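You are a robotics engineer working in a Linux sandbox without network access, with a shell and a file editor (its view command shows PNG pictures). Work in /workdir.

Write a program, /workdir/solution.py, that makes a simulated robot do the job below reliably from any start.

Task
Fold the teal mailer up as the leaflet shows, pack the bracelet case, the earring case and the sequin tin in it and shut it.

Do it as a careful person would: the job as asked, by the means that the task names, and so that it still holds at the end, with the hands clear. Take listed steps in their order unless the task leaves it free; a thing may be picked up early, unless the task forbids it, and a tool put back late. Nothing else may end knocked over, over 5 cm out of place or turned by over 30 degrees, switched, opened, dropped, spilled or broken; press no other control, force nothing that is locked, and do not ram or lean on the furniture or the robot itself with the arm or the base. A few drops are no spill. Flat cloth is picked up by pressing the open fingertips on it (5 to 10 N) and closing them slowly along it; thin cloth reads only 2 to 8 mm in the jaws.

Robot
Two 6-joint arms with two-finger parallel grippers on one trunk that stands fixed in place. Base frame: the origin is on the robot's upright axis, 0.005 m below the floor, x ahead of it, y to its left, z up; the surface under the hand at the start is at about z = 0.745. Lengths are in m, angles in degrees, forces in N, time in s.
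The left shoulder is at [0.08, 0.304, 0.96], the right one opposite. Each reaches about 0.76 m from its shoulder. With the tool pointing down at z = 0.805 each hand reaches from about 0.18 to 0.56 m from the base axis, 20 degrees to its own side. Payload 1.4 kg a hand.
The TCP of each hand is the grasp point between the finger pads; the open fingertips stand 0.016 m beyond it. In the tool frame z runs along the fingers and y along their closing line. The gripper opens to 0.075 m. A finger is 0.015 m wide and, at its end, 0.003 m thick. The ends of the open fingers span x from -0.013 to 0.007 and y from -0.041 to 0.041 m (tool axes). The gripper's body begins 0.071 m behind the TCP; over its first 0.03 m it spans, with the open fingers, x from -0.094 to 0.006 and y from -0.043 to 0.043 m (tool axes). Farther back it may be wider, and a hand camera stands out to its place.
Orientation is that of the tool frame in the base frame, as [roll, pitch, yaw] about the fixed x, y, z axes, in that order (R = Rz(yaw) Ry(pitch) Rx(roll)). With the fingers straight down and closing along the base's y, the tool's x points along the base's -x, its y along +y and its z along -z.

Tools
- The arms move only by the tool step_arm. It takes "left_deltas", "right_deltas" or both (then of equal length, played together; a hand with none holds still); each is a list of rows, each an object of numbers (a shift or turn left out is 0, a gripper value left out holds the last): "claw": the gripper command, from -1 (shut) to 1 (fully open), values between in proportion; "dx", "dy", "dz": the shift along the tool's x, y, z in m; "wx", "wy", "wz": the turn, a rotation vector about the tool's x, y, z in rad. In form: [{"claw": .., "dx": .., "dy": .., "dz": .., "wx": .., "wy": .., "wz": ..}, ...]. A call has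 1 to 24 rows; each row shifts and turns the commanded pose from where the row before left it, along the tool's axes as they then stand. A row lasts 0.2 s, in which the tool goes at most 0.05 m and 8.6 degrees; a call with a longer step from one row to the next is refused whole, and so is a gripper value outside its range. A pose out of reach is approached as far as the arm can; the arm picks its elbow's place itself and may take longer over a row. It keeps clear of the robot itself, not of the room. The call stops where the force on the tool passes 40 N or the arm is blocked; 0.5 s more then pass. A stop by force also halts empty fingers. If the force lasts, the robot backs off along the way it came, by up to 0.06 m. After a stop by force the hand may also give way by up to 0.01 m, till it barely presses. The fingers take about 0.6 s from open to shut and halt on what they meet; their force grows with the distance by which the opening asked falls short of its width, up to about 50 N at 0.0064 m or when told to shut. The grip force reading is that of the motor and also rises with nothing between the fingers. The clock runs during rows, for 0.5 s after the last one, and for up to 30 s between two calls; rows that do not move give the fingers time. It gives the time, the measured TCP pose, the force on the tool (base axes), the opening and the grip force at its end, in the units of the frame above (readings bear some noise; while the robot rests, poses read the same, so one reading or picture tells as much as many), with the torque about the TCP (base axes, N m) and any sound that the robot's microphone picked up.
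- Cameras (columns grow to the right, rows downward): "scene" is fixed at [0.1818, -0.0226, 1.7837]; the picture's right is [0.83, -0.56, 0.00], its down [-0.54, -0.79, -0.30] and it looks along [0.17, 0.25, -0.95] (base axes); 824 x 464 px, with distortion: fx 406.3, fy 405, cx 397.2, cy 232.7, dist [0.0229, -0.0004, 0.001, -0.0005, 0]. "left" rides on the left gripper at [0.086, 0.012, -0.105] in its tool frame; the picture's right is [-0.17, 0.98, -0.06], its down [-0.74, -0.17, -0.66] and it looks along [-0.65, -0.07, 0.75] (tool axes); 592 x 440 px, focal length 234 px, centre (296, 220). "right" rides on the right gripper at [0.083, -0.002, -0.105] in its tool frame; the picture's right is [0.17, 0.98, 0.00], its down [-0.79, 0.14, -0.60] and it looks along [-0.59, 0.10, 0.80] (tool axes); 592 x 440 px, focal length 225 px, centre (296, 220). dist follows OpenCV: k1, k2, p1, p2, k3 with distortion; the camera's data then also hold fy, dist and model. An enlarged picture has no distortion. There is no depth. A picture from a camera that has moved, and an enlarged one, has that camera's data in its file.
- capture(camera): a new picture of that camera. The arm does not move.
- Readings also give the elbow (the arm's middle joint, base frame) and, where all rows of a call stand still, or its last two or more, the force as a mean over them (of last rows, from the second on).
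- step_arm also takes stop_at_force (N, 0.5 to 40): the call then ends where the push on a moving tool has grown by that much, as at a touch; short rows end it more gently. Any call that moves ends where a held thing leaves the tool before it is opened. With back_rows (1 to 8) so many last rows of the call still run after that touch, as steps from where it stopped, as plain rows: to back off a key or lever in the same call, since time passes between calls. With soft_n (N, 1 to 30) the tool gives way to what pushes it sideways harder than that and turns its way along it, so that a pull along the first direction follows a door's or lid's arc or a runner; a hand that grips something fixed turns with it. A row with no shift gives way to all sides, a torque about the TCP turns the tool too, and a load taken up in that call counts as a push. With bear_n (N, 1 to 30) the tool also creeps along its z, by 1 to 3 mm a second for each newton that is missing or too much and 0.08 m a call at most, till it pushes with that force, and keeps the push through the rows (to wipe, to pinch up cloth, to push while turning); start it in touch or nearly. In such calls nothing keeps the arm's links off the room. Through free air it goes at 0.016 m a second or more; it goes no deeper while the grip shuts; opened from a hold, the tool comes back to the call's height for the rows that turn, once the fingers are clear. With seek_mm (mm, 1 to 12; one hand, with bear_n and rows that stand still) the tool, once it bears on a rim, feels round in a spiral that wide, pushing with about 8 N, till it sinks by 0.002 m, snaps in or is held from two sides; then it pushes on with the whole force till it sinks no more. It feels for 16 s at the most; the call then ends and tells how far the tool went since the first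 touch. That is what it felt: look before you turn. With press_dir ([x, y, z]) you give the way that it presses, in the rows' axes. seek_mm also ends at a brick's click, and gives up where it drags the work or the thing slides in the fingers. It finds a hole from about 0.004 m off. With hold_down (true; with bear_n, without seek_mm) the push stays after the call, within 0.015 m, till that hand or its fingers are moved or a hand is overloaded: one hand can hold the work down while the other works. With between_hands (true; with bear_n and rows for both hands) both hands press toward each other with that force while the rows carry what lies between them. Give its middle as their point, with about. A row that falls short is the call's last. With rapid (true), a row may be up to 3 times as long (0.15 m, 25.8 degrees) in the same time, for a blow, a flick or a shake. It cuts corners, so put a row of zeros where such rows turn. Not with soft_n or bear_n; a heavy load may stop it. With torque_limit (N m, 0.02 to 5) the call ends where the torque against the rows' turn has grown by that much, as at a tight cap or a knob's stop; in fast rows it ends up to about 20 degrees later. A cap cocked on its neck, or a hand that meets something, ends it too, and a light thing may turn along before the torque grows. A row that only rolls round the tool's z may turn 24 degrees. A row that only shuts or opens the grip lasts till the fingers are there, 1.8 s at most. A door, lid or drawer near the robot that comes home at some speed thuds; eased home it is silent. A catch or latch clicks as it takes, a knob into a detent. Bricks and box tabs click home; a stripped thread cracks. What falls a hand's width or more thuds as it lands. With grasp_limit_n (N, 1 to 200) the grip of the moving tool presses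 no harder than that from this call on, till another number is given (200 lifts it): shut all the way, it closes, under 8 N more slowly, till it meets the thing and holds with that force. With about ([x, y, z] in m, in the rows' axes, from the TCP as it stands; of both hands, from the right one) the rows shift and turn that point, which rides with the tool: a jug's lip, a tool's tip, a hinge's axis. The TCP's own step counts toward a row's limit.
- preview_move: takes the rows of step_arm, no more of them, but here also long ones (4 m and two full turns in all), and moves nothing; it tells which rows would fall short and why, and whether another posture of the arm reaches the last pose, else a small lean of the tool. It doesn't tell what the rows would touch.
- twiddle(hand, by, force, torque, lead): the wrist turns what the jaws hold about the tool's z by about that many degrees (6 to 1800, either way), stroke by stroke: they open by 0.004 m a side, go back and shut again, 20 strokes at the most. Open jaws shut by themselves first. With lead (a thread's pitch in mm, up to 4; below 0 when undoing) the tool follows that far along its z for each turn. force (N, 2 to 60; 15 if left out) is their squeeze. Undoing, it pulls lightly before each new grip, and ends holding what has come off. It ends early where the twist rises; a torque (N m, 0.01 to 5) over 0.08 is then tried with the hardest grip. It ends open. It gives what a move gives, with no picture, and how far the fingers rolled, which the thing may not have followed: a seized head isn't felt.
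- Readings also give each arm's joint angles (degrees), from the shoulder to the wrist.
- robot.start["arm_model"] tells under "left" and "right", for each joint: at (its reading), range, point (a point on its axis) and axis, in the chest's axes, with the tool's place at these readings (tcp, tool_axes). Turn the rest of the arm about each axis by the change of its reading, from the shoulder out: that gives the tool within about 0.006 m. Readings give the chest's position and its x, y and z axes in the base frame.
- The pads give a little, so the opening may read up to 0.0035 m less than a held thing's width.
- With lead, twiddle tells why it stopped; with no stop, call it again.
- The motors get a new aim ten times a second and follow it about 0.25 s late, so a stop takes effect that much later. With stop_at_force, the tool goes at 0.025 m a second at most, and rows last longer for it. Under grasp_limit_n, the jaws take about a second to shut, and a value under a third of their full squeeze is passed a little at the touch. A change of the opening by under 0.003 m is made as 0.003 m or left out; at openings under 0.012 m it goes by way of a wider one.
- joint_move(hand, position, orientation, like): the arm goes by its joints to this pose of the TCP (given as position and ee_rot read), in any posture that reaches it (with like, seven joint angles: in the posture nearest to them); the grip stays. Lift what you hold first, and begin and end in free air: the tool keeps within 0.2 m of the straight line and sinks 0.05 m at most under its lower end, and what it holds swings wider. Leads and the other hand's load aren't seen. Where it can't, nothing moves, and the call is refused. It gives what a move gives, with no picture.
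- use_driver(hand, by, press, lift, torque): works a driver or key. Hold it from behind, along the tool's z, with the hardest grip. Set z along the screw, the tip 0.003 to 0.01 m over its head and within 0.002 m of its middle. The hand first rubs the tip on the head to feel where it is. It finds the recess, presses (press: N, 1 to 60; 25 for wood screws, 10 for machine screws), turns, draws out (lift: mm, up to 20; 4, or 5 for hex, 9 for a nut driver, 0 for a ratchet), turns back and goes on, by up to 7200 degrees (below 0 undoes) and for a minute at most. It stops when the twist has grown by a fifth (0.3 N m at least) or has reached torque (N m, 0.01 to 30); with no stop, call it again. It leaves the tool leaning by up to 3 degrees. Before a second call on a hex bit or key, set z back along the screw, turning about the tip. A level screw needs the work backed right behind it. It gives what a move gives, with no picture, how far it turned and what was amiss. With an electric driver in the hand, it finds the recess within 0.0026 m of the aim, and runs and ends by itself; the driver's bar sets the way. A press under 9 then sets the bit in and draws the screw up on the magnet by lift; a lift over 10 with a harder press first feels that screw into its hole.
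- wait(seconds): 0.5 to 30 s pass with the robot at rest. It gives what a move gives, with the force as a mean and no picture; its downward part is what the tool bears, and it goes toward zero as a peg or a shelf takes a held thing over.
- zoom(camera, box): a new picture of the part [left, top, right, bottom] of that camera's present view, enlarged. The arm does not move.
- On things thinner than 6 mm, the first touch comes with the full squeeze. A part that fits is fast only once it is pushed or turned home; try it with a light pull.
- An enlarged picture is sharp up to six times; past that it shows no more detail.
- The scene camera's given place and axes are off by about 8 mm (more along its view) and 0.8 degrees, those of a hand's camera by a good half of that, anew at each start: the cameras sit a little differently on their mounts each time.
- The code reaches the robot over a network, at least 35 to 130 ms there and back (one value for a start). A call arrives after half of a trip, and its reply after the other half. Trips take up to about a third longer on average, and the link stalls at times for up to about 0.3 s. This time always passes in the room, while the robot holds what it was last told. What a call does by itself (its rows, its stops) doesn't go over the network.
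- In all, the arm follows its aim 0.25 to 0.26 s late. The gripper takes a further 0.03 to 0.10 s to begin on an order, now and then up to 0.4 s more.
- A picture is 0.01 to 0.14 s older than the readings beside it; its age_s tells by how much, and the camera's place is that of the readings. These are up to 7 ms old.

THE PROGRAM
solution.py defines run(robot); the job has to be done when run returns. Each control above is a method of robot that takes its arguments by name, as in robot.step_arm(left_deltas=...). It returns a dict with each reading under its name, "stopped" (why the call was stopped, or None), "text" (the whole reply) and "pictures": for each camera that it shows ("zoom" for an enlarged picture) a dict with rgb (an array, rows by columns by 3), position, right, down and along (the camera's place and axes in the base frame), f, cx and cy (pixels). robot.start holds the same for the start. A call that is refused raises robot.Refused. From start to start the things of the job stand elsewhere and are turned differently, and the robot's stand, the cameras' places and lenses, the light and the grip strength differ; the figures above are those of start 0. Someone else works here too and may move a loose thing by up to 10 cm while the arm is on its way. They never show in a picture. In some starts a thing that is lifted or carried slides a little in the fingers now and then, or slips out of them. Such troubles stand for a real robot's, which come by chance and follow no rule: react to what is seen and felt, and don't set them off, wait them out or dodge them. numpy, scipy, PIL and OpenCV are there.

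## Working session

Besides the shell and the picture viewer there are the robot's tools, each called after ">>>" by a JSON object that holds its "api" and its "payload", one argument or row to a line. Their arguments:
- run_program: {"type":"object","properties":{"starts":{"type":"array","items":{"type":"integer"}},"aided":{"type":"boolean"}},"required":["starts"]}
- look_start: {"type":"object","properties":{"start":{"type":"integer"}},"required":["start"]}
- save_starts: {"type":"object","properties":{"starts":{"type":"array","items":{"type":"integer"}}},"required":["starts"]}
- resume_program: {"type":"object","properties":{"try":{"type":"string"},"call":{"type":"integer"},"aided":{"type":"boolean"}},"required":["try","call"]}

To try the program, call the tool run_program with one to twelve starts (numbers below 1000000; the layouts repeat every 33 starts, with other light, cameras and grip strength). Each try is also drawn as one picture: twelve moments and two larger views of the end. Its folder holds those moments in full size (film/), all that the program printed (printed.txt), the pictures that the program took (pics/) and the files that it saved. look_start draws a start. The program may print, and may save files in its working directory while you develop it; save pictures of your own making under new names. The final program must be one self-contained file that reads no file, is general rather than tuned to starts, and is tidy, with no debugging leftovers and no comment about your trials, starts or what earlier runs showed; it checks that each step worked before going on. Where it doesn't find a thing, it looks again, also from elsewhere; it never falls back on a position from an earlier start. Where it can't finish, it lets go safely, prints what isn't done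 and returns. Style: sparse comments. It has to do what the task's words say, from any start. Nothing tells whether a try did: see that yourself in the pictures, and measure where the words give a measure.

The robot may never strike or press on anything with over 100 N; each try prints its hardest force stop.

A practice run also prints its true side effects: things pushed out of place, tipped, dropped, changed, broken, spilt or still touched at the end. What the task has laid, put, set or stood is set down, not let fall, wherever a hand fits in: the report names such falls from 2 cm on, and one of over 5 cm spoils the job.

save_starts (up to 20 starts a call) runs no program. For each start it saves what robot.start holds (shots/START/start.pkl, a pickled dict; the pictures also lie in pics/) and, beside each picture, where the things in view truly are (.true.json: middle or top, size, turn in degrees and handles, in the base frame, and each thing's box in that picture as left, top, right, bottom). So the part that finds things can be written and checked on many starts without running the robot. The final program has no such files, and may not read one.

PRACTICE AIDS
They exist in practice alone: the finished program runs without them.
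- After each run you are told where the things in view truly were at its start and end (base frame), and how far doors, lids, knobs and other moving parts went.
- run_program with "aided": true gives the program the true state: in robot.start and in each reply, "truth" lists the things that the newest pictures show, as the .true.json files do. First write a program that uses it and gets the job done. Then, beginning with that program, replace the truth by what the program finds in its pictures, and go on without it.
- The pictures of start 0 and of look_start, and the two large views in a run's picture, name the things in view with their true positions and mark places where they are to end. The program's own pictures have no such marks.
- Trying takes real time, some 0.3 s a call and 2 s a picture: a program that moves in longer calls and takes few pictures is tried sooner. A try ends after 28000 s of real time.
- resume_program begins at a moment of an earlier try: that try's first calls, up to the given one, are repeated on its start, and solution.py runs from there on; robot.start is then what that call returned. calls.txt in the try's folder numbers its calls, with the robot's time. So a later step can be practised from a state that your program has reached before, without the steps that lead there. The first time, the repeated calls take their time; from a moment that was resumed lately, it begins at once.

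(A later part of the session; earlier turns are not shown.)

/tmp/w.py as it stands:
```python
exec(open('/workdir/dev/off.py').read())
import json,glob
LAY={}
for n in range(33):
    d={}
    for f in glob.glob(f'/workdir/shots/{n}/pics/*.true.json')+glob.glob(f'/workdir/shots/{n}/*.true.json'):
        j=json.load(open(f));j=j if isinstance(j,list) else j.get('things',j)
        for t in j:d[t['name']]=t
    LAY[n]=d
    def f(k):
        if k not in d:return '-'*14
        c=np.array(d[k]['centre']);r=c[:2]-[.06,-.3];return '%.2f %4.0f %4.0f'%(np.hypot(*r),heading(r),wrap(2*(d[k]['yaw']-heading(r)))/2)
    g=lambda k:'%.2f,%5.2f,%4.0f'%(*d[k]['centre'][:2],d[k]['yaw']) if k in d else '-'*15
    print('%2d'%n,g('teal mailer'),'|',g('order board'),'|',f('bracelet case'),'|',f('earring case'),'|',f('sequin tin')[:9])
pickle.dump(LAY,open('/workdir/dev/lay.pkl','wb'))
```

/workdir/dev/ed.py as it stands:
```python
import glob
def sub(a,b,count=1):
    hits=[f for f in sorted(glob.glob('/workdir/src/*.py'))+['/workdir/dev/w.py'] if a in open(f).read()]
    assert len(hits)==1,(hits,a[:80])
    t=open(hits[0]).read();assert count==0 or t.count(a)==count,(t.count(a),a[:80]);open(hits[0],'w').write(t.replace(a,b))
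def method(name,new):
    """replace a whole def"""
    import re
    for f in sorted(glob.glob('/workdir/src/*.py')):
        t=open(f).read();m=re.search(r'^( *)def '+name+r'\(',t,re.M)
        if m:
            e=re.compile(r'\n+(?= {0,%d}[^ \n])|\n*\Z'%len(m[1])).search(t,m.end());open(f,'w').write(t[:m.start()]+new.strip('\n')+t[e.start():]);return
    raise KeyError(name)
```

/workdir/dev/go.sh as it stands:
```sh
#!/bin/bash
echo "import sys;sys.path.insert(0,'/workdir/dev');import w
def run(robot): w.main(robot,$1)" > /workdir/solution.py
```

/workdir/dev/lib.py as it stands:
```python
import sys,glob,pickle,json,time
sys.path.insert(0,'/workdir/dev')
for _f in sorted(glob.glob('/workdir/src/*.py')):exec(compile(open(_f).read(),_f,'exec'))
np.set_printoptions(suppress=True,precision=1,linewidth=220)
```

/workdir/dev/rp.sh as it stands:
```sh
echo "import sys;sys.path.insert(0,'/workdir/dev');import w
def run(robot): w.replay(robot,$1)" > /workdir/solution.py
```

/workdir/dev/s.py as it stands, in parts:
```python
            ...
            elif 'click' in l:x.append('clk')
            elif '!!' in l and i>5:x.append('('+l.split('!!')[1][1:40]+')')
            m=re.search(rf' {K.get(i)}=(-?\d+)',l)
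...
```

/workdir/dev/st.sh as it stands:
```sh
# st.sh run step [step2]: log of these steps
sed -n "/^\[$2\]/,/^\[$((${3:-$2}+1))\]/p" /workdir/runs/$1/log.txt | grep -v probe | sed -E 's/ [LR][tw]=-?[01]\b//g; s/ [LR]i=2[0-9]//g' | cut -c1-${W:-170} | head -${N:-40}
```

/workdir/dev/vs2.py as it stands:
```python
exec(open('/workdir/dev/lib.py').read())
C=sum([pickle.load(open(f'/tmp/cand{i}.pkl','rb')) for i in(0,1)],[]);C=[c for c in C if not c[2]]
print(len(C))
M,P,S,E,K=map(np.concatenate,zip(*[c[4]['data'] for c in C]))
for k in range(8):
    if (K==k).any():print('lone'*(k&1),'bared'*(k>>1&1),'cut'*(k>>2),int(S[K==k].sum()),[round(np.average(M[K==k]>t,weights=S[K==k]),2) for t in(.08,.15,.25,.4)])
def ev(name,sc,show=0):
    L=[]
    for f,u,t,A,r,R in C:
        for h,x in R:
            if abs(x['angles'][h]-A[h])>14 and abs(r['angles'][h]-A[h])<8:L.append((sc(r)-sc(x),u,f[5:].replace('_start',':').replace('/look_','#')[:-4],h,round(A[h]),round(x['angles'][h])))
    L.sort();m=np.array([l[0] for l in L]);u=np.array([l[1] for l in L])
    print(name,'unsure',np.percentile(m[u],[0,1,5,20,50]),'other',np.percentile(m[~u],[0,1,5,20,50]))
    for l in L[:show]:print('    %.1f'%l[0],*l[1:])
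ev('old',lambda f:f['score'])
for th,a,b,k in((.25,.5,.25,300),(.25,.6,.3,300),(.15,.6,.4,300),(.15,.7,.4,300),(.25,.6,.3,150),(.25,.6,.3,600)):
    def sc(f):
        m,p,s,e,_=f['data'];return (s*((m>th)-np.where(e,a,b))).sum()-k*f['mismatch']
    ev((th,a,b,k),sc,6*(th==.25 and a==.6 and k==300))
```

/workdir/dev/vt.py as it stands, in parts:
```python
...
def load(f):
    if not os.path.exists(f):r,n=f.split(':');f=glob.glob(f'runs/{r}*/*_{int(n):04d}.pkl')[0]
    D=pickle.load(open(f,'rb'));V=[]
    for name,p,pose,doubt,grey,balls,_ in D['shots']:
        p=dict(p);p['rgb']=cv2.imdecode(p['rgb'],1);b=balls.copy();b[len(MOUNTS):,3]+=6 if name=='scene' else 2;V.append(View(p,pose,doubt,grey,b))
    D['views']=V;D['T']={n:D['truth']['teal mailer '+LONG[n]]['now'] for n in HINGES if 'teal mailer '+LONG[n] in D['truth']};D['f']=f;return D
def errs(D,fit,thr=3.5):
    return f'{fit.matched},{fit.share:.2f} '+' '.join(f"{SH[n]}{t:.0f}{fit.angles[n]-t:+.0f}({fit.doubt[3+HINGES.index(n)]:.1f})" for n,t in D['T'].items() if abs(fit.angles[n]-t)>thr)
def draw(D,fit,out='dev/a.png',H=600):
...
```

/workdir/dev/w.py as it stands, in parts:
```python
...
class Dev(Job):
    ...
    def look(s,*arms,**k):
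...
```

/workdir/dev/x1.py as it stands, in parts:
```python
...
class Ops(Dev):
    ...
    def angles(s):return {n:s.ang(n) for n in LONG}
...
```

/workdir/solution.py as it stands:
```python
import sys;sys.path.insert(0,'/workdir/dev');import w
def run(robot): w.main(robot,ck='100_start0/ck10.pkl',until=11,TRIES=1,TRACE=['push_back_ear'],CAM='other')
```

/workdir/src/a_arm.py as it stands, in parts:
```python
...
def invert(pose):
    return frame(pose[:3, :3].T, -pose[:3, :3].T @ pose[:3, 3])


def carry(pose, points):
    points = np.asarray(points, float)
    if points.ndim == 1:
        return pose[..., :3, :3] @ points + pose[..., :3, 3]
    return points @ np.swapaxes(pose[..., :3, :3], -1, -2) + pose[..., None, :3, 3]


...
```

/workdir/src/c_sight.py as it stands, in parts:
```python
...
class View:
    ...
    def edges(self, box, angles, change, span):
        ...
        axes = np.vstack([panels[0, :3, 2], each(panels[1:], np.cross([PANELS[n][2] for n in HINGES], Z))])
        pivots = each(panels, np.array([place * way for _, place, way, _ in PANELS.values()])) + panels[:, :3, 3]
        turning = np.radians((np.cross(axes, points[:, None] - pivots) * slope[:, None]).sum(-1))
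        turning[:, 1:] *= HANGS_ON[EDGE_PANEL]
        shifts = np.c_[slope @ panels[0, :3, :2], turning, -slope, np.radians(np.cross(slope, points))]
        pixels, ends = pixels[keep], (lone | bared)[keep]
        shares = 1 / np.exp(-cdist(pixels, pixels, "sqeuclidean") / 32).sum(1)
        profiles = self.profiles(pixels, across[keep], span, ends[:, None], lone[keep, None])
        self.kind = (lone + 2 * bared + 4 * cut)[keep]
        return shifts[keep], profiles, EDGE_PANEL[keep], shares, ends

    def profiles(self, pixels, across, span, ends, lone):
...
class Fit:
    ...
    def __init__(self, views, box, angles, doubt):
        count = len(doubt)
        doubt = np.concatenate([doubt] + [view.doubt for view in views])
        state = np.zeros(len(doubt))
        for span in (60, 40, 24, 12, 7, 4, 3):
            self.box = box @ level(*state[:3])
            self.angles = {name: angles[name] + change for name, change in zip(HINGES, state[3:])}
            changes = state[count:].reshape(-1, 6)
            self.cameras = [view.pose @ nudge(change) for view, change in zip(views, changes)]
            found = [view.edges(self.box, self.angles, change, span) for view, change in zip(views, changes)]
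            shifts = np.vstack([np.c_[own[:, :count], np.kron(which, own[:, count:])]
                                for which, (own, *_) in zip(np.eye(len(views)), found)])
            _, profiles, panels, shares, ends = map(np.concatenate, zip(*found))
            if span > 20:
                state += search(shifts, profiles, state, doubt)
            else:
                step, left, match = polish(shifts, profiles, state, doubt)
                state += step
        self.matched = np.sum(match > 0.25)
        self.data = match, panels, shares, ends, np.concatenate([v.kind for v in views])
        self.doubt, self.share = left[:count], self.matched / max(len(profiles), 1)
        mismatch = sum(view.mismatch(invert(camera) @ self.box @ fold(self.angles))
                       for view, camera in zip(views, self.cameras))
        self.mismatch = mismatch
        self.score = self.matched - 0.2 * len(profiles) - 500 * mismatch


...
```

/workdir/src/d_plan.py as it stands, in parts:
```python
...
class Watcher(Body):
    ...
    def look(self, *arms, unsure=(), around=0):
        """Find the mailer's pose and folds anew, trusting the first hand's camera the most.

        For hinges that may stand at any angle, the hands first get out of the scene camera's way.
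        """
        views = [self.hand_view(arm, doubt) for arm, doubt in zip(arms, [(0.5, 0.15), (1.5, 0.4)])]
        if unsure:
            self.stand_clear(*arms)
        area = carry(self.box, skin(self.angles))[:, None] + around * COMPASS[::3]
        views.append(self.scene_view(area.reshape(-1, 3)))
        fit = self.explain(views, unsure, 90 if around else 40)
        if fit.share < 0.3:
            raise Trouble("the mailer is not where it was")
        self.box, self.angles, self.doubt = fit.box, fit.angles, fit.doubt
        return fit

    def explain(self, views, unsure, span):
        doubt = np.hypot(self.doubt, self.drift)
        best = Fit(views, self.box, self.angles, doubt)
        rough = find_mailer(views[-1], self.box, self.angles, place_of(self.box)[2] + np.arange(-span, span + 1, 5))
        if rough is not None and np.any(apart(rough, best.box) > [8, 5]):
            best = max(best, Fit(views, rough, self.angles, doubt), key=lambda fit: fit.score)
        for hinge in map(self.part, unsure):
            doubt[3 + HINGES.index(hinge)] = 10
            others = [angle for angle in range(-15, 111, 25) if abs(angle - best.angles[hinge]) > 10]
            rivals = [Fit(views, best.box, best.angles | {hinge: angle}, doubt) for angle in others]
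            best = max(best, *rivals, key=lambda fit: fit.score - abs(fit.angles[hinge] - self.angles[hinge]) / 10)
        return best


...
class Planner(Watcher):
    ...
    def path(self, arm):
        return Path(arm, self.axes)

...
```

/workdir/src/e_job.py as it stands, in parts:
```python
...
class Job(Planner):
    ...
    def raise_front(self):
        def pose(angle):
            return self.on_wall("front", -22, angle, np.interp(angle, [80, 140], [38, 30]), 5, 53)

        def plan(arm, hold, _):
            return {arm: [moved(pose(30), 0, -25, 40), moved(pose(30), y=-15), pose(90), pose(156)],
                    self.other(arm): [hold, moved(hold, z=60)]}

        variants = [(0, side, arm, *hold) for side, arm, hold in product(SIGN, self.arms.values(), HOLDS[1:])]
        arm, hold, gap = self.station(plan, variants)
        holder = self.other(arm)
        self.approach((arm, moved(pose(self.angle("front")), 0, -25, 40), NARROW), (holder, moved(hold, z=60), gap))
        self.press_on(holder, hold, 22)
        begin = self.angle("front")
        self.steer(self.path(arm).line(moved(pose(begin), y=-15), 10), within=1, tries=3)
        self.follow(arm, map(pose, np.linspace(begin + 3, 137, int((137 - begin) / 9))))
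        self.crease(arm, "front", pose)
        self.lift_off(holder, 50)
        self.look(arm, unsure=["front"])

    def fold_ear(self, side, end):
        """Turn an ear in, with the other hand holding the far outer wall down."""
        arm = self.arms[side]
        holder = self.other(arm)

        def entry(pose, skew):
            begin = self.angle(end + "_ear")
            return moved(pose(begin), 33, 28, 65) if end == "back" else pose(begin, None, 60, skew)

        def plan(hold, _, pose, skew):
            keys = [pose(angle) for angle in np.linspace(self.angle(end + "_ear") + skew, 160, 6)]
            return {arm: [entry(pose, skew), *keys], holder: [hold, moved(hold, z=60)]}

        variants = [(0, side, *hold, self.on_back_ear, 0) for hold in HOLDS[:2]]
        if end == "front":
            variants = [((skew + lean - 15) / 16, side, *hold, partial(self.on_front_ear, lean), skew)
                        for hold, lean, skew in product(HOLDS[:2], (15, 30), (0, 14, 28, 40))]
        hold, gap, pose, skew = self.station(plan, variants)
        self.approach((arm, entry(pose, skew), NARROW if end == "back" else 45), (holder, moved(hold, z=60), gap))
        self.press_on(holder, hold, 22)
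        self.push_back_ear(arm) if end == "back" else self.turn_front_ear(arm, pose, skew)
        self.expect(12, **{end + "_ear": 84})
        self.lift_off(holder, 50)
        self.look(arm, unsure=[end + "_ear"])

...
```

```bash
cd /workdir && sed -i '/^ev(.old/,$d' dev/vs2.py && sed -i '/^for k in range(8)/,+1d' dev/vs2.py && cat >> dev/vs2.py <<'EOF'
def share(f):
    m,p,s,e,k=f['data'];return np.average(m>.25,weights=s*e+1e-9)
def sus(f):
    m,p,s,e,k=f['data'];return (s*e*(.6-(m>.25)))@HANGS_ON[p]
print('right share',100*np.percentile([share(c[4]) for c in C],[0,2,10,50]),'suspect',np.percentile([sus(c[4]).max() for c in C],[50,90,98,100]),'mism',100*np.percentile([c[4]['mismatch'] for c in C],[50,90,100]))
import collections
W=collections.defaultdict(list)
for f,u,t,A,r,R in C:
    for h,x in R:
        if abs(x['angles'][h]-A[h])>14:W[h.replace('left ','').replace('right ','')].append((100*share(x),sus(x).max(),100*(HINGES[sus(x).argmax()]==h),100*x['mismatch']))
for h,v in W.items():print(h,len(v),*np.percentile(v,[10,50,90],axis=0).T)
def sc(f):
    m,p,s,e,k=f['data'];return (s*(np.clip((m-.1)/.2,0,1)-np.where(k&1,.7,.45))).sum()-300*f['mismatch']
ev('soft',sc,5)
for c in C:
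    if share(c[4])<.85 or sus(c[4]).max()>2:print(c[0],share(c[4]),sus(c[4]).max(),HINGES[sus(c[4]).argmax()])
EOF
python3 dev/vs2.py
```

```text
89
right share [61.1 80.1 87.6 93.8] suspect [ 0.   3.9  9.3 42.4] mism [23.6 49.5 67.8]
front 37 [61.7 70.4 83.1] [ 4.8 27.2 40.9] [ 60. 100. 100.] [20.7 35.3 56.1]
outer 15 [67.9 74.2 86.8] [ 4.6 12.8 21.9] [100. 100. 100.] [23.7 34.4 93.1]
back ear 86 [81.5 89.6 93.3] [0.8 4.7 9. ] [  0. 100. 100.] [16.6 24.5 32.8]
lid 76 [34.8 64.4 84.5] [ 5.2 21.6 41.7] [  0.   0. 100.] [ 21.8  64.1 126.4]
back 35 [37.6 58.5 68.1] [22.6 42.3 68.7] [100. 100. 100.] [ 52.3  83.5 159.8]
wing 48 [73.7 84.5 89.2] [ 1.4  6.6 16.7] [  0. 100. 100.] [20.8 42.3 72.9]
front ear 66 [84.7 93.  96.6] [-0.2  2.2  6.8] [  0. 100. 100.] [19.2 24.1 33.6]
soft unsure [ 1.8  2.   3.3  5.1 30.5] other [-0.1  0.3  3.5  9.6 50.8]
    -0.1 False 090:12#0492 right back ear 82 -20
    0.2 False 090:12#0492 right back ear 82 10
    0.3 False 090:12#0492 right back ear 82 60
    0.4 False 090:12#0492 right back ear 82 35
    0.5 False 090:12#0492 right back ear 82 110
runs/090_start12/look_0492.pkl 0.8881578565991438 3.789100808807901 left back ear
runs/090_start12/look_0536.pkl 0.8599534543775275 6.43460277051995 right front ear
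runs/090_start12/look_0625.pkl 0.8859074052975624 3.123409817156636 left back ear
runs/092_start12/look_0580.pkl 0.8199656870717972 3.543220825106456 right back ear
runs/092_start12/look_0657.pkl 0.8900564345574897 2.534491574186143 right back ear
runs/092_start12/look_0704.pkl 0.9202291581471636 2.2894817125095877 left front ear
runs/100_start0/look_0080.pkl 0.8992615799495949 3.353430469457093 left back ear
runs/100_start0/look_0119.pkl 0.9168196648316534 5.321397932297664 left inner
runs/100_start0/look_0148.pkl 0.8753862924977144 4.757378754707082 left inner
runs/100_start0/look_0173.pkl 0.9005710459039965 4.884219189187612 left inner
runs/100_start0/look_0199.pkl 0.8357640974724657 -0.04290702124094192 right wing
runs/100_start0/look_0218.pkl 0.9019697497337731 5.06147687549751 right wing
runs/100_start0/look_0245.pkl 0.9238395062162849 4.200937363434326 right wing
runs/100_start3/look_0357.pkl 0.6106544512442637 42.3893436579812 back
runs/089_start12/look_0484.pkl 0.8869158655744603 3.8061732035884663 left back ear
runs/089_start12/look_0538.pkl 0.860149252126728 2.6043300008441537 right back ear
runs/091_start12/look_0660.pkl 0.740607480064215 7.710128060511961 right back ear
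runs/100_start1/look_0045.pkl 0.8644851204230479 14.51476439137579 right inner
```

```bash
cd /workdir && cat > /tmp/e.py <<'EOF'
import sys;sys.path.insert(0,'dev')
from ed import *
sub('''        self.kind = (lone + 2 * bared + 4 * cut)[keep]
        return shifts[keep], profiles, EDGE_PANEL[keep], shares, ends
''','''        return shifts[keep], profiles, EDGE_PANEL[keep], shares, ends
''')
sub('''        self.matched = np.sum(match > 0.25)
        self.data = match, panels, shares, ends, np.concatenate([v.kind for v in views])
        self.doubt, self.share = left[:count], self.matched / max(len(profiles), 1)
''','''        shown = np.clip((match - 0.1) / 0.2, 0, 1)
        merit = shares * (shown - np.where(ends, 0.65, 0.42))
        self.doubt, self.share = left[:count], np.average(shown, weights=shares * ends + 1e-9)
        self.suspicion = -(merit * ends) @ HANGS_ON[panels]
''')
sub('''        self.mismatch = mismatch
        self.score = self.matched - 0.2 * len(profiles) - 500 * mismatch''','''        self.score = merit.sum() - 300 * mismatch
        self.matched = int(shown.sum())''')
sub('''        for hinge in map(self.part, unsure):
            doubt[3 + HINGES.index(hinge)] = 10
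            others = [angle for angle in range(-15, 111, 25) if abs(angle - best.angles[hinge]) > 10]
            rivals = [Fit(views, best.box, best.angles | {hinge: angle}, doubt) for angle in others]
            best = max(best, *rivals, key=lambda fit: fit.score - abs(fit.angles[hinge] - self.angles[hinge]) / 10)
        return best
''','''        urge = 1000.0 * np.isin(HINGES, [*map(self.part, unsure)]) - 1000 * (self.drift[3:] < 1)
        for _ in range(len(unsure) + 2):
            index = np.argmax(best.suspicion + urge)
            if best.suspicion[index] + urge[index] < 12:
                break
            hinge, doubt[3 + index], urge[index] = HINGES[index], 10, -1000
            others = [angle for angle in range(-15, 111, 25) if abs(angle - best.angles[hinge]) > 10]
            rivals = [Fit(views, best.box, best.angles | {hinge: angle}, doubt) for angle in others]
            best = max(best, *rivals, key=lambda fit: fit.score - abs(fit.angles[hinge] - self.angles[hinge]) / 25)
        return best
''')
sub("if fit.share < 0.3:","if fit.share < 0.45:")
sub('''        self.look(arm, unsure=[end + "_ear"])''','''        self.look(arm, holder, unsure=[end + "_ear"])''')
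sub('''        self.look(arm, unsure=["front"])''','''        self.look(arm, holder, unsure=["front"])''')
EOF
python3 /tmp/e.py; cat > dev/vx.py <<'EOF'
"""vx.py run:n ...: redo explain() on saved looks"""
exec(open('/workdir/dev/vt.py').read().split("if __name__")[0])
for a in sys.argv[1:]:
    D=load(a);J=Job.__new__(Job);J.box,J.angles,J.doubt=D['prior'];J.drift=D['drift'];J.side=D['side'];t=time.time()
    f=J.explain(D['views'],D['unsure'],40);print(a,errs(D,f),'B%.0f'%f.angles['back'],'sus %.0f %s'%(f.suspicion.max(),HINGES[f.suspicion.argmax()]),'%.1fs'%(time.time()-t))
draw(D,f)
EOF
python3 dev/vx.py 100_start5:385 100_start5:243 100_start5:246 100_start5:390 100_start1:341 100_start1:346 100_start1:45 100_start3:357; grep -o '|[0-9]*,0\.[0-4][0-9]' runs/09[0-3]*/log.txt | head
```

```text
100_start5:385 846,0.95  B76 sus -3 left back ear 2.5s
100_start5:243 635,0.98 Lfe-13+12(1.4) Rfe-13+12(2.0) B83 sus -1 right back ear 2.0s
100_start5:246 405,0.93 Lfe-13+6(3.5) Rfe-13+11(4.7) B82 sus 0 right front ear 1.7s
100_start5:390 695,0.92 Lfe82-82(0.8) Ri23+4(3.9) B76 sus 3 left front ear 0.5s
100_start1:341 685,0.95 Lw0+5(1.3) Lo-0+5(0.9) Lt1-5(4.2) B31 sus -2 right front ear 3.9s
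100_start1:346 713,0.96 Lbe-10+4(1.6) Ri23-4(4.5) B30 sus -0 left front ear 2.9s
100_start1:45 531,0.90 Ri-0+62(5.7) B-1 sus 10 right inner 1.6s
100_start3:357 707,0.95  B30 sus -3 right wing 3.6s
runs/090_start12/log.txt:|456,0.48
runs/092_start12/log.txt:|721,0.49
runs/092_start12/log.txt:|360,0.44
runs/092_start12/log.txt:|551,0.48
runs/092_start12/log.txt:|376,0.46
```

```bash
cd /workdir && cat > /tmp/e.py <<'EOF'
import sys;sys.path.insert(0,'dev')
from ed import *
sub('''        urge = 1000.0 * np.isin(HINGES, [*map(self.part, unsure)]) - 1000 * (self.drift[3:] < 1)
''','''        steady = (self.drift[3:] < 1) | (np.array([*self.angles.values()]) < 12)
        urge = np.where(np.isin(HINGES, [*map(self.part, unsure)]), 1000.0, -1000 * steady)
''')
sub('''    def explain(self, views, unsure, span):
''','''    def explain(self, views, unsure, span):
        """The best fit, trying other places for the mailer and other angles for hinges that look wrong."""
''')
EOF
python3 /tmp/e.py; bash dev/go.sh "STOP=False"
```

```text
(no output)
```

>>> {"api": "run_program", "payload": {
  "starts": [1,3,0,2],
  "aided": true
}}

```text
start 1: the program ran to its end; ended at 1530 s after 820 calls; force stops 0; side effects: none; picture: runs/103_start1/film.png
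truly, at the start (base frame, m): teal mailer middle [0.364, 0.125, 0.744], turned -90.0 degrees; bracelet case middle [0.287, -0.121, 0.761], turned -158.0 degrees; teal mailer inside top [0.368, 0.125, 0.746], turned -90.0 degrees; earring case middle [0.392, -0.113, 0.761], turned 57.0 degrees; sequin tin middle [0.469, -0.104, 0.761], turned 154.0 degrees; teal mailer front wall middle [0.272, 0.126, 0.744], turned to 0.0 degrees (shut 90.0, open 0.0); teal mailer left front ear middle [0.273, 0.248, 0.744], turned to -0.0 degrees (shut 90.0, open 0.0); teal mailer left outer wall middle [0.365, 0.255, 0.744], turned to -0.0 degrees (shut 90.0, open 0.0); teal mailer right front ear middle [0.272, 0.003, 0.744], turned to -0.0 degrees (shut 90.0, open 0.0); order board middle [0.367, -0.101, 0.748], turned 96.0 degrees; teal mailer left wall top middle [0.365, 0.29, 0.744], turned to 0.0 degrees (shut 90.0, open 0.0); teal mailer back wall middle [0.457, 0.125, 0.744], turned to -0.0 degrees (shut 90.0, open 0.0); teal mailer right inner wall middle [0.363, -0.074, 0.744], turned to -0.0 degrees (shut 90.0, open 0.0); teal mailer right outer wall middle [0.364, -0.005, 0.744], turned to 0.0 degrees (shut 90.0, open 0.0); teal mailer right wall top middle [0.364, -0.04, 0.744], turned to -0.0 degrees (shut 90.0, open 0.0); teal mailer left back ear middle [0.456, 0.247, 0.744], turned to 0.0 degrees (shut 90.0, open 0.0)
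truly, at the end (base frame, m): teal mailer middle [0.381, 0.118, 0.744], turned -91.0 degrees; sequin tin middle [0.343, 0.089, 0.754], turned -179.0 degrees; order board middle [0.368, -0.129, 0.747], turned 95.0 degrees; teal mailer right wall top middle [0.378, -0.028, 0.788], turned to 45.3 degrees (shut 90.0, open 0.0); teal mailer right inner wall middle [0.379, 0.0, 0.804], turned to 70.5 degrees (shut 90.0, open 0.0); teal mailer right outer wall middle [0.379, -0.004, 0.764], turned to 40.0 degrees (shut 90.0, open 0.0); teal mailer left wall top middle [0.384, 0.214, 0.808], turned to 78.6 degrees (shut 90.0, open 0.0); teal mailer right front ear middle [0.343, 0.021, 0.776], turned to 82.6 degrees (shut 90.0, open 0.0); teal mailer left front ear middle [0.348, 0.214, 0.776], turned to 89.5 degrees (shut 90.0, open 0.0); teal mailer right lid wing middle [0.376, 0.036, 0.794], turned to 100.1 degrees (shut 90.0, open 0.0); teal mailer left outer wall middle [0.384, 0.217, 0.776], turned to 89.7 degrees (shut 90.0, open 0.0); teal mailer left lid wing middle [0.38, 0.204, 0.793], turned to 93.5 degrees (shut 90.0, open 0.0); teal mailer left inner wall middle [0.384, 0.21, 0.777], turned to 100.6 degrees (shut 90.0, open 0.0); teal mailer right back ear middle [0.413, 0.021, 0.774], turned to 87.0 degrees (shut 90.0, open 0.0); polishing cloth middle [0.551, 0.799, 0.76], its own corners [[0.605, 0.874, 0.743], [0.553, 0.883, 0.75], [0.527, 0.706, 0.743], [0.634, 0.785, 0.756]], 29% lying open
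truly, parts that move: teal mailer front wall turns from 90 (shut) to 0 (open) degrees: 0 at the start, 0 to 149.2 on the way, 87.2 at the end; teal mailer left front ear turns from 90 (shut) to 0 (open) degrees: -0 at the start, -29.4 to 151.7 on the way, 89.5 at the end; teal mailer left outer wall turns from 90 (shut) to 0 (open) degrees: -0 at the start, -0.1 to 90.4 on the way, 89.7 at the end; teal mailer right front ear turns from 90 (shut) to 0 (open) degrees: -0 at the start, -29.4 to 154.4 on the way, 82.6 at the end; teal mailer left wall top turns from 90 (shut) to 0 (open) degrees: 0 at the start, -1 to 98.2 on the way, 78.6 at the end; teal mailer back wall turns from 90 (shut) to 0 (open) degrees: -0 at the start, -0.1 to 154.6 on the way, 90.9 at the end; teal mailer right inner wall turns from 90 (shut) to 0 (open) degrees: -0 at the start, -0 to 120.9 on the way, 70.5 at the end; teal mailer right outer wall turns from 90 (shut) to 0 (open) degrees: 0 at the start, -0.1 to 90.4 on the way, 40 at the end
While trying to fold the right wing: stopped in row 8 (right hand): the held thing left the tool; the commanded pose is now the measured one.

start 3: the program ran to its end; ended at 1500 s after 770 calls; force stops 0; side effects: none; picture: runs/103_start3/film.png
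truly, at the start (base frame, m): teal mailer middle [0.441, 0.228, 0.747], turned -104.0 degrees; bracelet case middle [0.57, -0.175, 0.763], turned 155.0 degrees; teal mailer inside top [0.445, 0.227, 0.749], turned -104.0 degrees; earring case middle [0.453, -0.131, 0.763], turned -142.0 degrees; sequin tin middle [0.361, -0.133, 0.763], turned 45.0 degrees; teal mailer right front ear middle [0.323, 0.131, 0.747], turned to -0.0 degrees (shut 90.0, open 0.0); teal mailer front wall middle [0.351, 0.25, 0.747], turned to 0.0 degrees (shut 90.0, open 0.0); teal mailer right outer wall middle [0.41, 0.102, 0.747], turned to 0.0 degrees (shut 90.0, open 0.0); teal mailer right wall top middle [0.402, 0.068, 0.747], turned to 0.0 degrees (shut 90.0, open 0.0); teal mailer right inner wall middle [0.394, 0.034, 0.747], turned to 0.0 degrees (shut 90.0, open 0.0); order board middle [0.485, -0.15, 0.75], turned -96.0 degrees; teal mailer right back ear middle [0.501, 0.088, 0.747], turned to 0.0 degrees (shut 90.0, open 0.0); teal mailer left front ear middle [0.38, 0.369, 0.747], turned to -0.0 degrees (shut 90.0, open 0.0); teal mailer back wall middle [0.531, 0.206, 0.747], turned to -0.0 degrees (shut 90.0, open 0.0); teal mailer left outer wall middle [0.471, 0.355, 0.747], turned to 0.0 degrees (shut 90.0, open 0.0); teal mailer left wall top middle [0.479, 0.388, 0.747], turned to 0.0 degrees (shut 90.0, open 0.0)
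truly, at the end (base frame, m): teal mailer middle [0.395, 0.056, 0.747], turned -80.0 degrees; teal mailer right wall top middle [0.412, -0.038, 0.811], turned to 78.3 degrees (shut 90.0, open 0.0); teal mailer right front ear middle [0.378, -0.044, 0.778], turned to 89.6 degrees (shut 90.0, open 0.0); order board middle [0.485, -0.15, 0.75], turned -96.0 degrees; teal mailer right outer wall middle [0.412, -0.041, 0.779], turned to 89.7 degrees (shut 90.0, open 0.0); teal mailer right inner wall middle [0.411, -0.034, 0.78], turned to 101.0 degrees (shut 90.0, open 0.0); teal mailer right lid wing middle [0.41, -0.028, 0.784], turned to 94.1 degrees (shut 90.0, open 0.0); teal mailer front wall middle [0.334, 0.045, 0.778], turned to 89.2 degrees (shut 90.0, open 0.0); teal mailer tuck flap middle [0.337, 0.046, 0.777], turned to 88.6 degrees (shut 90.0, open 0.0); teal mailer lid middle [0.395, 0.056, 0.808], turned to 91.0 degrees (shut 90.0, open 0.0); polishing cloth middle [0.601, 0.75, 0.763], its own corners [[0.652, 0.827, 0.746], [0.6, 0.833, 0.753], [0.58, 0.656, 0.746], [0.684, 0.738, 0.759]], 29% lying open
truly, parts that move: teal mailer right front ear turns from 90 (shut) to 0 (open) degrees: -0 at the start, -47.9 to 155.7 on the way, 89.6 at the end; teal mailer front wall turns from 90 (shut) to 0 (open) degrees: 0 at the start, 0 to 154.2 on the way, 89.2 at the end; teal mailer right outer wall turns from 90 (shut) to 0 (open) degrees: 0 at the start, 0 to 90.4 on the way, 89.7 at the end; teal mailer right wall top turns from 90 (shut) to 0 (open) degrees: 0 at the start, -0.6 to 96.7 on the way, 78.3 at the end; teal mailer right inner wall turns from 90 (shut) to 0 (open) degrees: 0 at the start, 0 to 111.1 on the way, 101 at the end; teal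 mailer right back ear turns from 90 (shut) to 0 (open) degrees: 0 at the start, -65.8 to 155.5 on the way, 89.6 at the end; teal mailer left front ear turns from 90 (shut) to 0 (open) degrees: -0 at the start, -47.9 to 155.4 on the way, 89.6 at the end; teal mailer back wall turns from 90 (shut) to 0 (open) degrees: -0 at the start, -0.3 to 157.4 on the way, 91.2 at the end

start 0: the program ran to its end; ended at 1413 s after 746 calls; force stops 0; side effects: none; picture: runs/103_start0/film.png
truly, at the start (base frame, m): teal mailer middle [0.313, 0.252, 0.746], turned -47.0 degrees; bracelet case middle [0.46, -0.031, 0.762], turned 32.0 degrees; teal mailer inside top [0.316, 0.255, 0.748], turned -47.0 degrees; earring case middle [0.335, -0.006, 0.762], turned -83.0 degrees; sequin tin middle [0.271, -0.007, 0.762], turned 52.0 degrees; teal mailer left back ear middle [0.296, 0.404, 0.746], turned to 0.0 degrees (shut 90.0, open 0.0); teal mailer back wall middle [0.381, 0.316, 0.746], turned to -0.0 degrees (shut 90.0, open 0.0); teal mailer left lid wing middle [0.373, 0.459, 0.746], turned to 0.0 degrees (shut 90.0, open 0.0); teal mailer lid middle [0.448, 0.378, 0.746], turned to -0.0 degrees (shut 90.0, open 0.0); teal mailer left outer wall middle [0.224, 0.347, 0.746], turned to 0.0 degrees (shut 90.0, open 0.0); teal mailer left wall top middle [0.2, 0.372, 0.746], turned to 0.0 degrees (shut 90.0, open 0.0); order board middle [0.38, -0.026, 0.749], turned -93.0 degrees; teal mailer left inner wall middle [0.177, 0.397, 0.746], turned to 0.0 degrees (shut 90.0, open 0.0); teal mailer tuck flap middle [0.512, 0.438, 0.746], turned to -0.0 degrees (shut 90.0, open 0.0); teal mailer right front ear middle [0.33, 0.1, 0.746], turned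 to -0.0 degrees (shut 90.0, open 0.0); teal mailer right back ear middle [0.464, 0.225, 0.746], turned to 0.0 degrees (shut 90.0, open 0.0)
truly, at the end (base frame, m): teal mailer middle [0.328, 0.165, 0.746], turned -66.0 degrees; teal mailer left wall top middle [0.29, 0.252, 0.81], turned to 84.1 degrees (shut 90.0, open 0.0); teal mailer left outer wall middle [0.289, 0.255, 0.778], turned to 89.6 degrees (shut 90.0, open 0.0); teal mailer left inner wall middle [0.292, 0.249, 0.779], turned to 95.2 degrees (shut 90.0, open 0.0); teal mailer left lid wing middle [0.294, 0.243, 0.784], turned to 94.0 degrees (shut 90.0, open 0.0); order board middle [0.38, -0.025, 0.749], turned -93.0 degrees; teal mailer left front ear middle [0.259, 0.238, 0.777], turned to 89.5 degrees (shut 90.0, open 0.0); polishing cloth middle [0.386, 0.869, 0.762], its own corners [[0.427, 0.951, 0.745], [0.375, 0.951, 0.752], [0.376, 0.773, 0.745], [0.47, 0.867, 0.758]], 29% lying open; teal mailer right wall top middle [0.386, 0.032, 0.793], turned to 43.4 degrees (shut 90.0, open 0.0); teal mailer right inner wall middle [0.375, 0.057, 0.811], turned to 65.1 degrees (shut 90.0, open 0.0); teal mailer right front ear middle [0.335, 0.062, 0.777], turned to 85.3 degrees (shut 90.0, open 0.0); teal mailer back wall middle [0.384, 0.189, 0.778], turned to 91.2 degrees (shut 90.0, open 0.0); teal mailer lid middle [0.328, 0.165, 0.807], turned to 91.0 degrees (shut 90.0, open 0.0); teal mailer right outer wall middle [0.377, 0.054, 0.768], turned to 42.6 degrees (shut 90.0, open 0.0)
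truly, parts that move: teal mailer left back ear turns from 90 (shut) to 0 (open) degrees: 0 at the start, -67.2 to 155.3 on the way, 89.6 at the end; teal mailer back wall turns from 90 (shut) to 0 (open) degrees: -0 at the start, -0 to 157.8 on the way, 91.2 at the end; teal mailer left lid wing turns from 90 (shut) to 0 (open) degrees: 0 at the start, -0.3 to 172 on the way, 94 at the end; teal mailer lid turns from 90 (shut) to 0 (open) degrees: -0 at the start, -22.9 to 91 on the way, 91 at the end; teal mailer left outer wall turns from 90 (shut) to 0 (open) degrees: 0 at the start, -0.1 to 90.4 on the way, 89.6 at the end; teal mailer left wall top turns from 90 (shut) to 0 (open) degrees: 0 at the start, -0.8 to 87.9 on the way, 84.1 at the end; teal mailer left inner wall turns from 90 (shut) to 0 (open) degrees: 0 at the start, 0 to 106.7 on the way, 95.2 at the end; teal mailer tuck flap turns from 90 (shut) to 0 (open) degrees: -0 at the start, -0 to 127.3 on the way, 88.6 at the end

start 2: the program ran to its end; ended at 1512 s after 844 calls; force stops 2, the hardest at 50 N; side effects: none; picture: runs/103_start2/film.png
truly, at the start (base frame, m): teal mailer middle [0.468, 0.107, 0.748], turned -176.0 degrees; bracelet case middle [0.423, -0.353, 0.764], turned 69.0 degrees; teal mailer inside top [0.469, 0.103, 0.749], turned -176.0 degrees; earring case middle [0.375, -0.254, 0.764], turned 15.0 degrees; sequin tin middle [0.321, -0.17, 0.764], turned 84.0 degrees; teal mailer right inner wall middle [0.27, 0.093, 0.748], turned to 0.0 degrees (shut 90.0, open 0.0); teal mailer right wall top middle [0.304, 0.095, 0.748], turned to 0.0 degrees (shut 90.0, open 0.0); teal mailer right outer wall middle [0.339, 0.098, 0.748],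 turned to 0.0 degrees (shut 90.0, open 0.0); order board middle [0.377, -0.287, 0.751], turned -145.0 degrees; teal mailer right back ear middle [0.353, 0.007, 0.748], turned to 0.0 degrees (shut 90.0, open 0.0); teal mailer right lid wing middle [0.372, -0.086, 0.748], turned to 0.0 degrees (shut 90.0, open 0.0); teal mailer right front ear middle [0.34, 0.19, 0.748], turned to -0.0 degrees (shut 90.0, open 0.0); teal mailer tuck flap middle [0.488, -0.164, 0.748], turned to -0.0 degrees (shut 90.0, open 0.0); teal mailer lid middle [0.482, -0.077, 0.748], turned to 0.0 degrees (shut 90.0, open 0.0); teal mailer back wall middle [0.475, 0.014, 0.748], turned to -0.0 degrees (shut 90.0, open 0.0); teal mailer front wall middle [0.462, 0.2, 0.748], turned to 0.0 degrees (shut 90.0, open 0.0)
truly, at the end (base frame, m): teal mailer middle [0.423, 0.098, 0.748], turned -81.0 degrees; order board middle [0.376, -0.29, 0.751], turned -145.0 degrees; teal mailer left wall top middle [0.407, 0.192, 0.812], turned to 79.6 degrees (shut 90.0, open 0.0); teal mailer left outer wall middle [0.407, 0.195, 0.78], turned to 89.7 degrees (shut 90.0, open 0.0); teal mailer left front ear middle [0.374, 0.186, 0.778], turned to 89.6 degrees (shut 90.0, open 0.0); teal mailer left lid wing middle [0.407, 0.182, 0.792], turned to 93.3 degrees (shut 90.0, open 0.0); teal mailer left inner wall middle [0.408, 0.188, 0.781], turned to 99.6 degrees (shut 90.0, open 0.0); polishing cloth middle [0.698, 0.539, 0.764], its own corners [[0.767, 0.599, 0.747], [0.719, 0.619, 0.754], [0.651, 0.454, 0.747], [0.774, 0.505, 0.759]], 29% lying open
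truly, parts that move: teal mailer right inner wall turns from 90 (shut) to 0 (open) degrees: 0 at the start, -0.1 to 115.9 on the way, 103 at the end; teal mailer right wall top turns from 90 (shut) to 0 (open) degrees: 0 at the start, -0.8 to 91.7 on the way, 76.2 at the end; teal mailer right outer wall turns from 90 (shut) to 0 (open) degrees: 0 at the start, 0 to 90.4 on the way, 89.7 at the end; teal mailer right back ear turns from 90 (shut) to 0 (open) degrees: 0 at the start, -72.9 to 156.2 on the way, 89.6 at the end; teal mailer right lid wing turns from 90 (shut) to 0 (open) degrees: 0 at the start, 0 to 172 on the way, 93.9 at the end; teal mailer right front ear turns from 90 (shut) to 0 (open) degrees: -0 at the start, -24.3 to 153.2 on the way, 89.6 at the end; teal mailer tuck flap turns from 90 (shut) to 0 (open) degrees: -0 at the start, -0 to 133.4 on the way, 94.6 at the end; teal mailer lid turns from 90 (shut) to 0 (open) degrees: 0 at the start, -35.9 to 85 on the way, 84.7 at the end
While trying to start the front wall: stopped in row 18 (left hand): the force on the tool passed its limit at 42 N (the readings are from after the stop); the commanded pose is now the measured one.
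While trying to start the left wall: stopped in row 17 (left hand): the force on the tool passed its limit at 50 N (the readings are from after the stop); the commanded pose is now the measured one.
While trying to lock the right wall: stopped in row 10 (right hand): the held thing left the tool; the commanded pose is now the measured one.
```

```bash
cd /workdir && sed -i "s/elif '!!' in l and i>5:/elif 'leant on' in l:x.append('lean'+re.search(r'(\\\\d+) N',l)[1])\n            elif '!!' in l and i>5:/" dev/s.py; python3 dev/s.py 103
```

```text
103_start0: [2]24 [3]> 23 [4]22 [5]> 17 [6]> > > lean6 lean5 lean6 lean6 lean6 lean7 90 [7]> 89 [8]> 84 [9]> > 83 [10]> 84 [11]81 [12]> clk 45 [13]> clk 84 [14][24 26 10 ] [15][-55 15 10 ] [16][ 22 -18 10 ] [17]> 99 [18]94 [19]50 [20]DONE #746 t=1413 real=2200 91 

103_start1: [2]20 32 [3]24 [4]24 [5]> > > 17 [6]> lean5 lean6 lean6 lean5 lean8 88 [7]> 86 [8]> 83 [9]> 82 [10]> 81 [11]83 [12]> clk 45 [13]> clk 79 [14][22 27 10 ] [15][-61 16 10] [16][ 21 -13 10 ] [17]> (stopped in row 8 (right hand): the held) !Slippedstopped in row 8 (right hand): held thing l@travel<park! > 102 [18]94 [19]42 > 60 [20]DONE #820 t=1530 real=2330 80 

103_start2: [2]16 !stopped in row 18 (left hand): force on tool passe@lift_flap! 26 [3]> !stopped in row 17 (left hand): force on tool passe@lift_flap! > > > 23 [4]> 24 [5]> > 18 [6]> lean9 lean4 lean4 89 [7]> 84 [8]> 82 [9]82 [10]> 82 [11]80 [12](stopped in row 10 (right hand): the hel) !Slippedstopped in row 10 (right hand): held thing @lock_side<fold_side! > clk 76 [13]clk 80 [14][-32 31 10 ] [15][50 18 10 ] [16]> [-27 -5 18 ] tilt 27 [17]94 [18]93 [19]64 [20]DONE #844 t=1512 real=2303 85 

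103_start3: [2]14 > 20 24 [3]23 [4]23 [5]> > 18 [6]> lean8 89 [7]> 90 [8]> 83 [9]> 84 [10]> 83 [11]84 [12]> clk 78 [13]> clk 79 [14]> [-29 26 10 ] [15][48 20 10 ] [16]> [-24 -4 20 ] tilt 31 [17]> 94 [18]94 [19]58 [20]DONE #770 t=1500 real=2240 91 
```

```bash
cd /workdir && cp -r src old/src_103 && for r in 0 1 2 3; do echo == $r; N=16 bash dev/st.sh 103_start$r 12 13 | sed -E 's/ (L|T|Lbe|Lfe|Lw|Rw)=-?[0-9]+//g' | grep -v -E "thing|station [0-9]+>" | cut -c1-150; done
```

```text
== 0
[12] lock the right wall #386 t=737 real=1023
  #390 355,272,746 y-80 B=82 F=86 Rbe=84 Rfe=83 |491,0.97 e-1,-1,0 Lt-4
  #398 341,239,746 y-61 B=81 F=88 Rbe=84 Rfe=83 |440,0.97 e-1,-1,-0 Lt-4
  station 35 r 32
    crowd,strain,risk [ 0  0 31]  r: room-1@[2, 14] l:
  #405 341,239,746 y-61 F=88 Rbe=84 Rfe=83 |777,0.94 e-2,2,-0 Lt-4 Rt-5
  #431 344,242,746 y-60 F=89 Rbe=84 Rfe=85 Ro=42 |662,0.94 e-1,5,-0 Lt-4
  #447 345,243,746 y-60 F=89 Rbe=84 Rfe=85 Ri=17 Ro=41 Rt=44 |557,0.90 e0,4,0 Lt-4 Rt+7 Ri-10
  #462 !! heard: click, click
  #465 344,255,746 y-59 B=84 F=90 Rbe=84 Rfe=87 Ri=66 Ro=52 Rt=45 |561,0.83 e1,3,0 B+6 L-10 T+5
[13] lock the left wall #465 t=886 real=1340
  #469 344,255,746 y-59 B=84 F=90 Rbe=84 Rfe=87 Ri=66 |355,0.81 e-1,1,0 B+6 L-9 Lt-5
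  #477 380,183,746 y-85 B=83 F=87 Rbe=84 Rfe=85 Ri=66 |371,0.85 e-2,-2,-0 B+6 L-10 Lw-4 Lt-5
  station 0 l 20
== 1
[12] lock the right wall #400 t=764 real=1078
  #404 389,182,744 y-73 B=79 F=85 Rbe=83 Rfe=82 |485,0.96 e0,-2,-1 Lt-5 Li+4 Rbe+4
  #413 374,220,744 y-64 B=79 F=87 Rbe=83 Rfe=82 |486,0.88 e-1,-2,-0 Lt-5 Li+5 Rbe+5
  station 2 r 32
  #420 374,220,744 y-64 F=87 Rbe=83 Rfe=82 |680,0.92 e-1,-1,-0 Lt-5 Rbe+5
  #445 377,222,744 y-63 F=90 Rbe=83 Rfe=86 Ri=19 Ro=43 |597,0.97 e2,1,-0 Lt-4
  #461 378,222,744 y-63 B=79 F=89 Rbe=83 Rfe=85 Ri=14 Ro=40 Rt=46 |542,0.94 e-2,-0,-0 Rt+8 Ri-6
  #476 !! heard: click, click
  #479 373,234,744 y-61 B=84 F=86 Rbe=84 Rfe=84 Ri=70 Ro=52 Rt=45 |371,0.64 e5,-2,-1 B+5 L-8
[13] lock the left wall #479 t=901 real=1359
  #483 373,234,744 y-61 B=84 F=86 Rbe=84 Rfe=84 Ri=70 |405,0.89 e-1,-4,-1 B+5 L-9 Lt-4
  #492 409,193,744 y-78 B=83 F=86 Rbe=83 Rfe=84 Ri=70 |444,0.90 e-1,-4,-0 B+6 L-10 Lt-4
  station 0 l 20
  #497 409,193,744 y-78 F=86 Rbe=83 Rfe=84 Ri=70 Ro=51 Rt=45 |691,0.67 e-3,-1,0 Lt-5
== 2
[12] lock the right wall #469 t=871 real=1220
  station 0 r 20
  #474 430,85,748 y-93 F=84 Rbe=82 Rfe=82 |629,0.93 e1,-1,-0 Lt-9 Rt-5
  #500 432,84,748 y-94 F=90 Rbe=82 Rfe=86 Ri=18 Ro=42 |667,0.95 e3,-1,0 Lbe+4 Lt-7
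  #515 433,84,748 y-93 B=81 F=90 Rbe=82 Rfe=86 Ri=16 Ro=40 Rt=47 |574,0.94 e0,-4,-0 Lbe+4 Lt-7 Rt+7 Ri-7
  #532 420,97,748 y-100 |469,0.88 e2,1,-0 Lt-8 Li+7
  #536 420,97,748 y-100 B=81 F=84 Rbe=82 Rfe=82 Ri=57 |478,0.92 e2,-3,-0 Lt-7 Ri-32
  #544 409,97,748 y-82 B=81 F=84 Rbe=82 Rfe=82 Ri=57 |435,0.96 e2,-4,-0 Lt-8 Ri-31
  station 1 r 32
  #550 409,97,748 y-82 F=84 Rbe=82 Rfe=82 Ri=57 Ro=50 Rt=47 |722,0.93 e3,-4,-0 Lt-7 Li+7 Rbe+8 Rt+28 Ri-29
  #558 409,94,748 y-82 B=81 F=90 Rbe=82 Rfe=87 Ri=57 Ro=49 Rt=47 |571,0.92 e2,-1,-0 Lt-8 Rbe+11 Rt+27 Ri-28
== 3
[12] lock the right wall #396 t=803 real=1088
  #399 417,157,747 y-73 B=80 F=85 Rbe=83 Rfe=84 |519,0.97 e2,-1,-0
  #407 373,196,747 y-74 B=80 F=89 Rbe=83 Rfe=84 |490,0.96 e3,-0,0 Rbe+4
  station 1 r 32
  #414 373,196,747 y-74 F=89 Rbe=83 Rfe=84 |793,0.91 e-0,1,0 Rbe+6 Ri+4
  #439 374,195,747 y-74 F=90 Rbe=83 Rfe=86 Ro=43 |671,0.91 e0,2,0
  #455 375,195,747 y-73 B=82 F=89 Rbe=83 Rfe=85 Ri=16 Ro=37 Rt=50 |605,0.91 e-2,4,-1 Rt+5 Ri-5
  #468 !! heard: click, click
  #471 372,224,747 y-74 B=88 F=89 Rbe=90 Rfe=90 Ri=101 Ro=90 Rt=78 |638,0.85 e2,2,-0 L-4
[13] lock the left wall #471 t=941 real=1365
  #475 372,224,747 y-74 B=88 F=89 Rfe=90 Ri=101 Ro=90 Rt=78 |387,0.92 e3,-2,-0 L-4
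  #483 406,185,747 y-92 B=88 F=90 Rfe=90 Ri=101 Ro=90 Rt=78 |402,0.94 e1,1,-0
  station 0 l 20
  #488 406,185,747 y-92 F=90 Rbe=90 Rfe=90 Ri=101 Ro=90 Rt=78 |804,0.85 e-1,-0,-0
```

```bash
cd /workdir && cat > dev/jl.py <<'EOF'
"""jl.py run a b: tip pose (mailer axes), lag, per call"""
import sys,glob,os;sys.path.insert(0,'/workdir/dev');os.chdir('/tmp');from w import *
d=f'/workdir/runs/{sys.argv[1]}/';lo,hi=map(int,sys.argv[2:4])
D=[pickle.load(open(f,'rb')) for f in sorted(glob.glob(d+'ck*.pkl'))];D=[x for x in D if x[0]<=lo][-1][2]
L=pickle.load(open([f for f in sorted(glob.glob(d+'look_*.pkl')) if int(f[-8:-4])>lo][0],'rb'));AX=L['prior'][0]@np.diag([SIGN[L['side']],1,1,1.]);o=[];last=None
for l in open(d+'joints.txt'):
    n,a,fn,goal,q,*_=json.loads(l)
    if lo<=n<=hi:
        A=D['arms'][a];p,g=(carry(invert(AX),A.tip(np.array(x))[:3,3]) for x in(q,goal));o.append((f'\n{fn} {a[0]} ' if (fn,a)!=last else '')+f'#{n} %d,%d,%d(%d,%d,%d)'%(*np.round(p),*np.round(p-g)));last=fn,a
print(' '.join(o))
EOF
for x in "103_start1 462 477" "103_start0 448 463" "103_start3 456 469"; do python3 dev/jl.py $x; done; bash dev/rp.sh "'103_start1',467,477,'zoom left',8"
```

```text
lock_side r #462 152,-27,60(-1,2,0) #463 137,-17,55(0,1,2) #464 128,-17,61(2,1,-1) #465 110,-18,67(1,0,0) #466 91,-18,65(0,1,0) #467 77,-17,65(2,1,5) #468 95,-15,42(-1,3,20) 
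lock_side l #469 -55,-60,105(0,2,0) 
travel l #470 -334,77,234(0,-1,-1) 
lock_side r #471 97,-18,44(1,0,-4) #472 96,-18,44(1,0,-4) #473 87,-16,37(-9,2,-10) #474 86,-15,37(-10,3,-10) #475 77,-13,37(-19,5,-10) #476 74,-13,36(-21,5,-11) #477 91,-19,92(0,-1,-3)

lock_side r #448 148,-25,65(-1,4,2) #449 150,-32,60(0,-3,-3) #450 135,-16,60(0,2,5) #451 123,-16,65(1,2,1) #452 108,-15,69(2,3,3) #453 90,-16,70(0,2,5) #454 76,-18,60(1,0,0) #455 93,-14,36(-3,4,13) 
lock_side l #456 -58,-60,105(-2,4,0) 
travel l #457 -296,112,235(0,4,0) 
lock_side r #458 96,-18,43(1,0,-5) #459 96,-18,45(1,0,-2) #460 91,-20,35(-5,-2,-12) #461 84,-15,35(-12,3,-12) #462 77,-14,34(-18,4,-13) #463 93,-16,92(2,2,-3)

lock_side r #456 155,-31,58(0,-2,0) #457 139,-18,53(0,0,1) #458 127,-18,62(0,0,0) #459 110,-17,67(1,1,1) #460 94,-18,66(2,0,0) #461 78,-18,62(3,0,2) #462 96,-15,34(0,3,11) 
lock_side l #463 -53,-68,105(0,0,0) 
travel l #464 -368,25,233(-1,1,-2) 
lock_side r #465 98,-21,44(2,-3,-4) #466 99,-22,45(3,-4,-3) #467 90,-22,32(-5,-4,-15) #468 76,-17,32(-20,1,-15) #469 93,-22,91(1,-4,-4)
```

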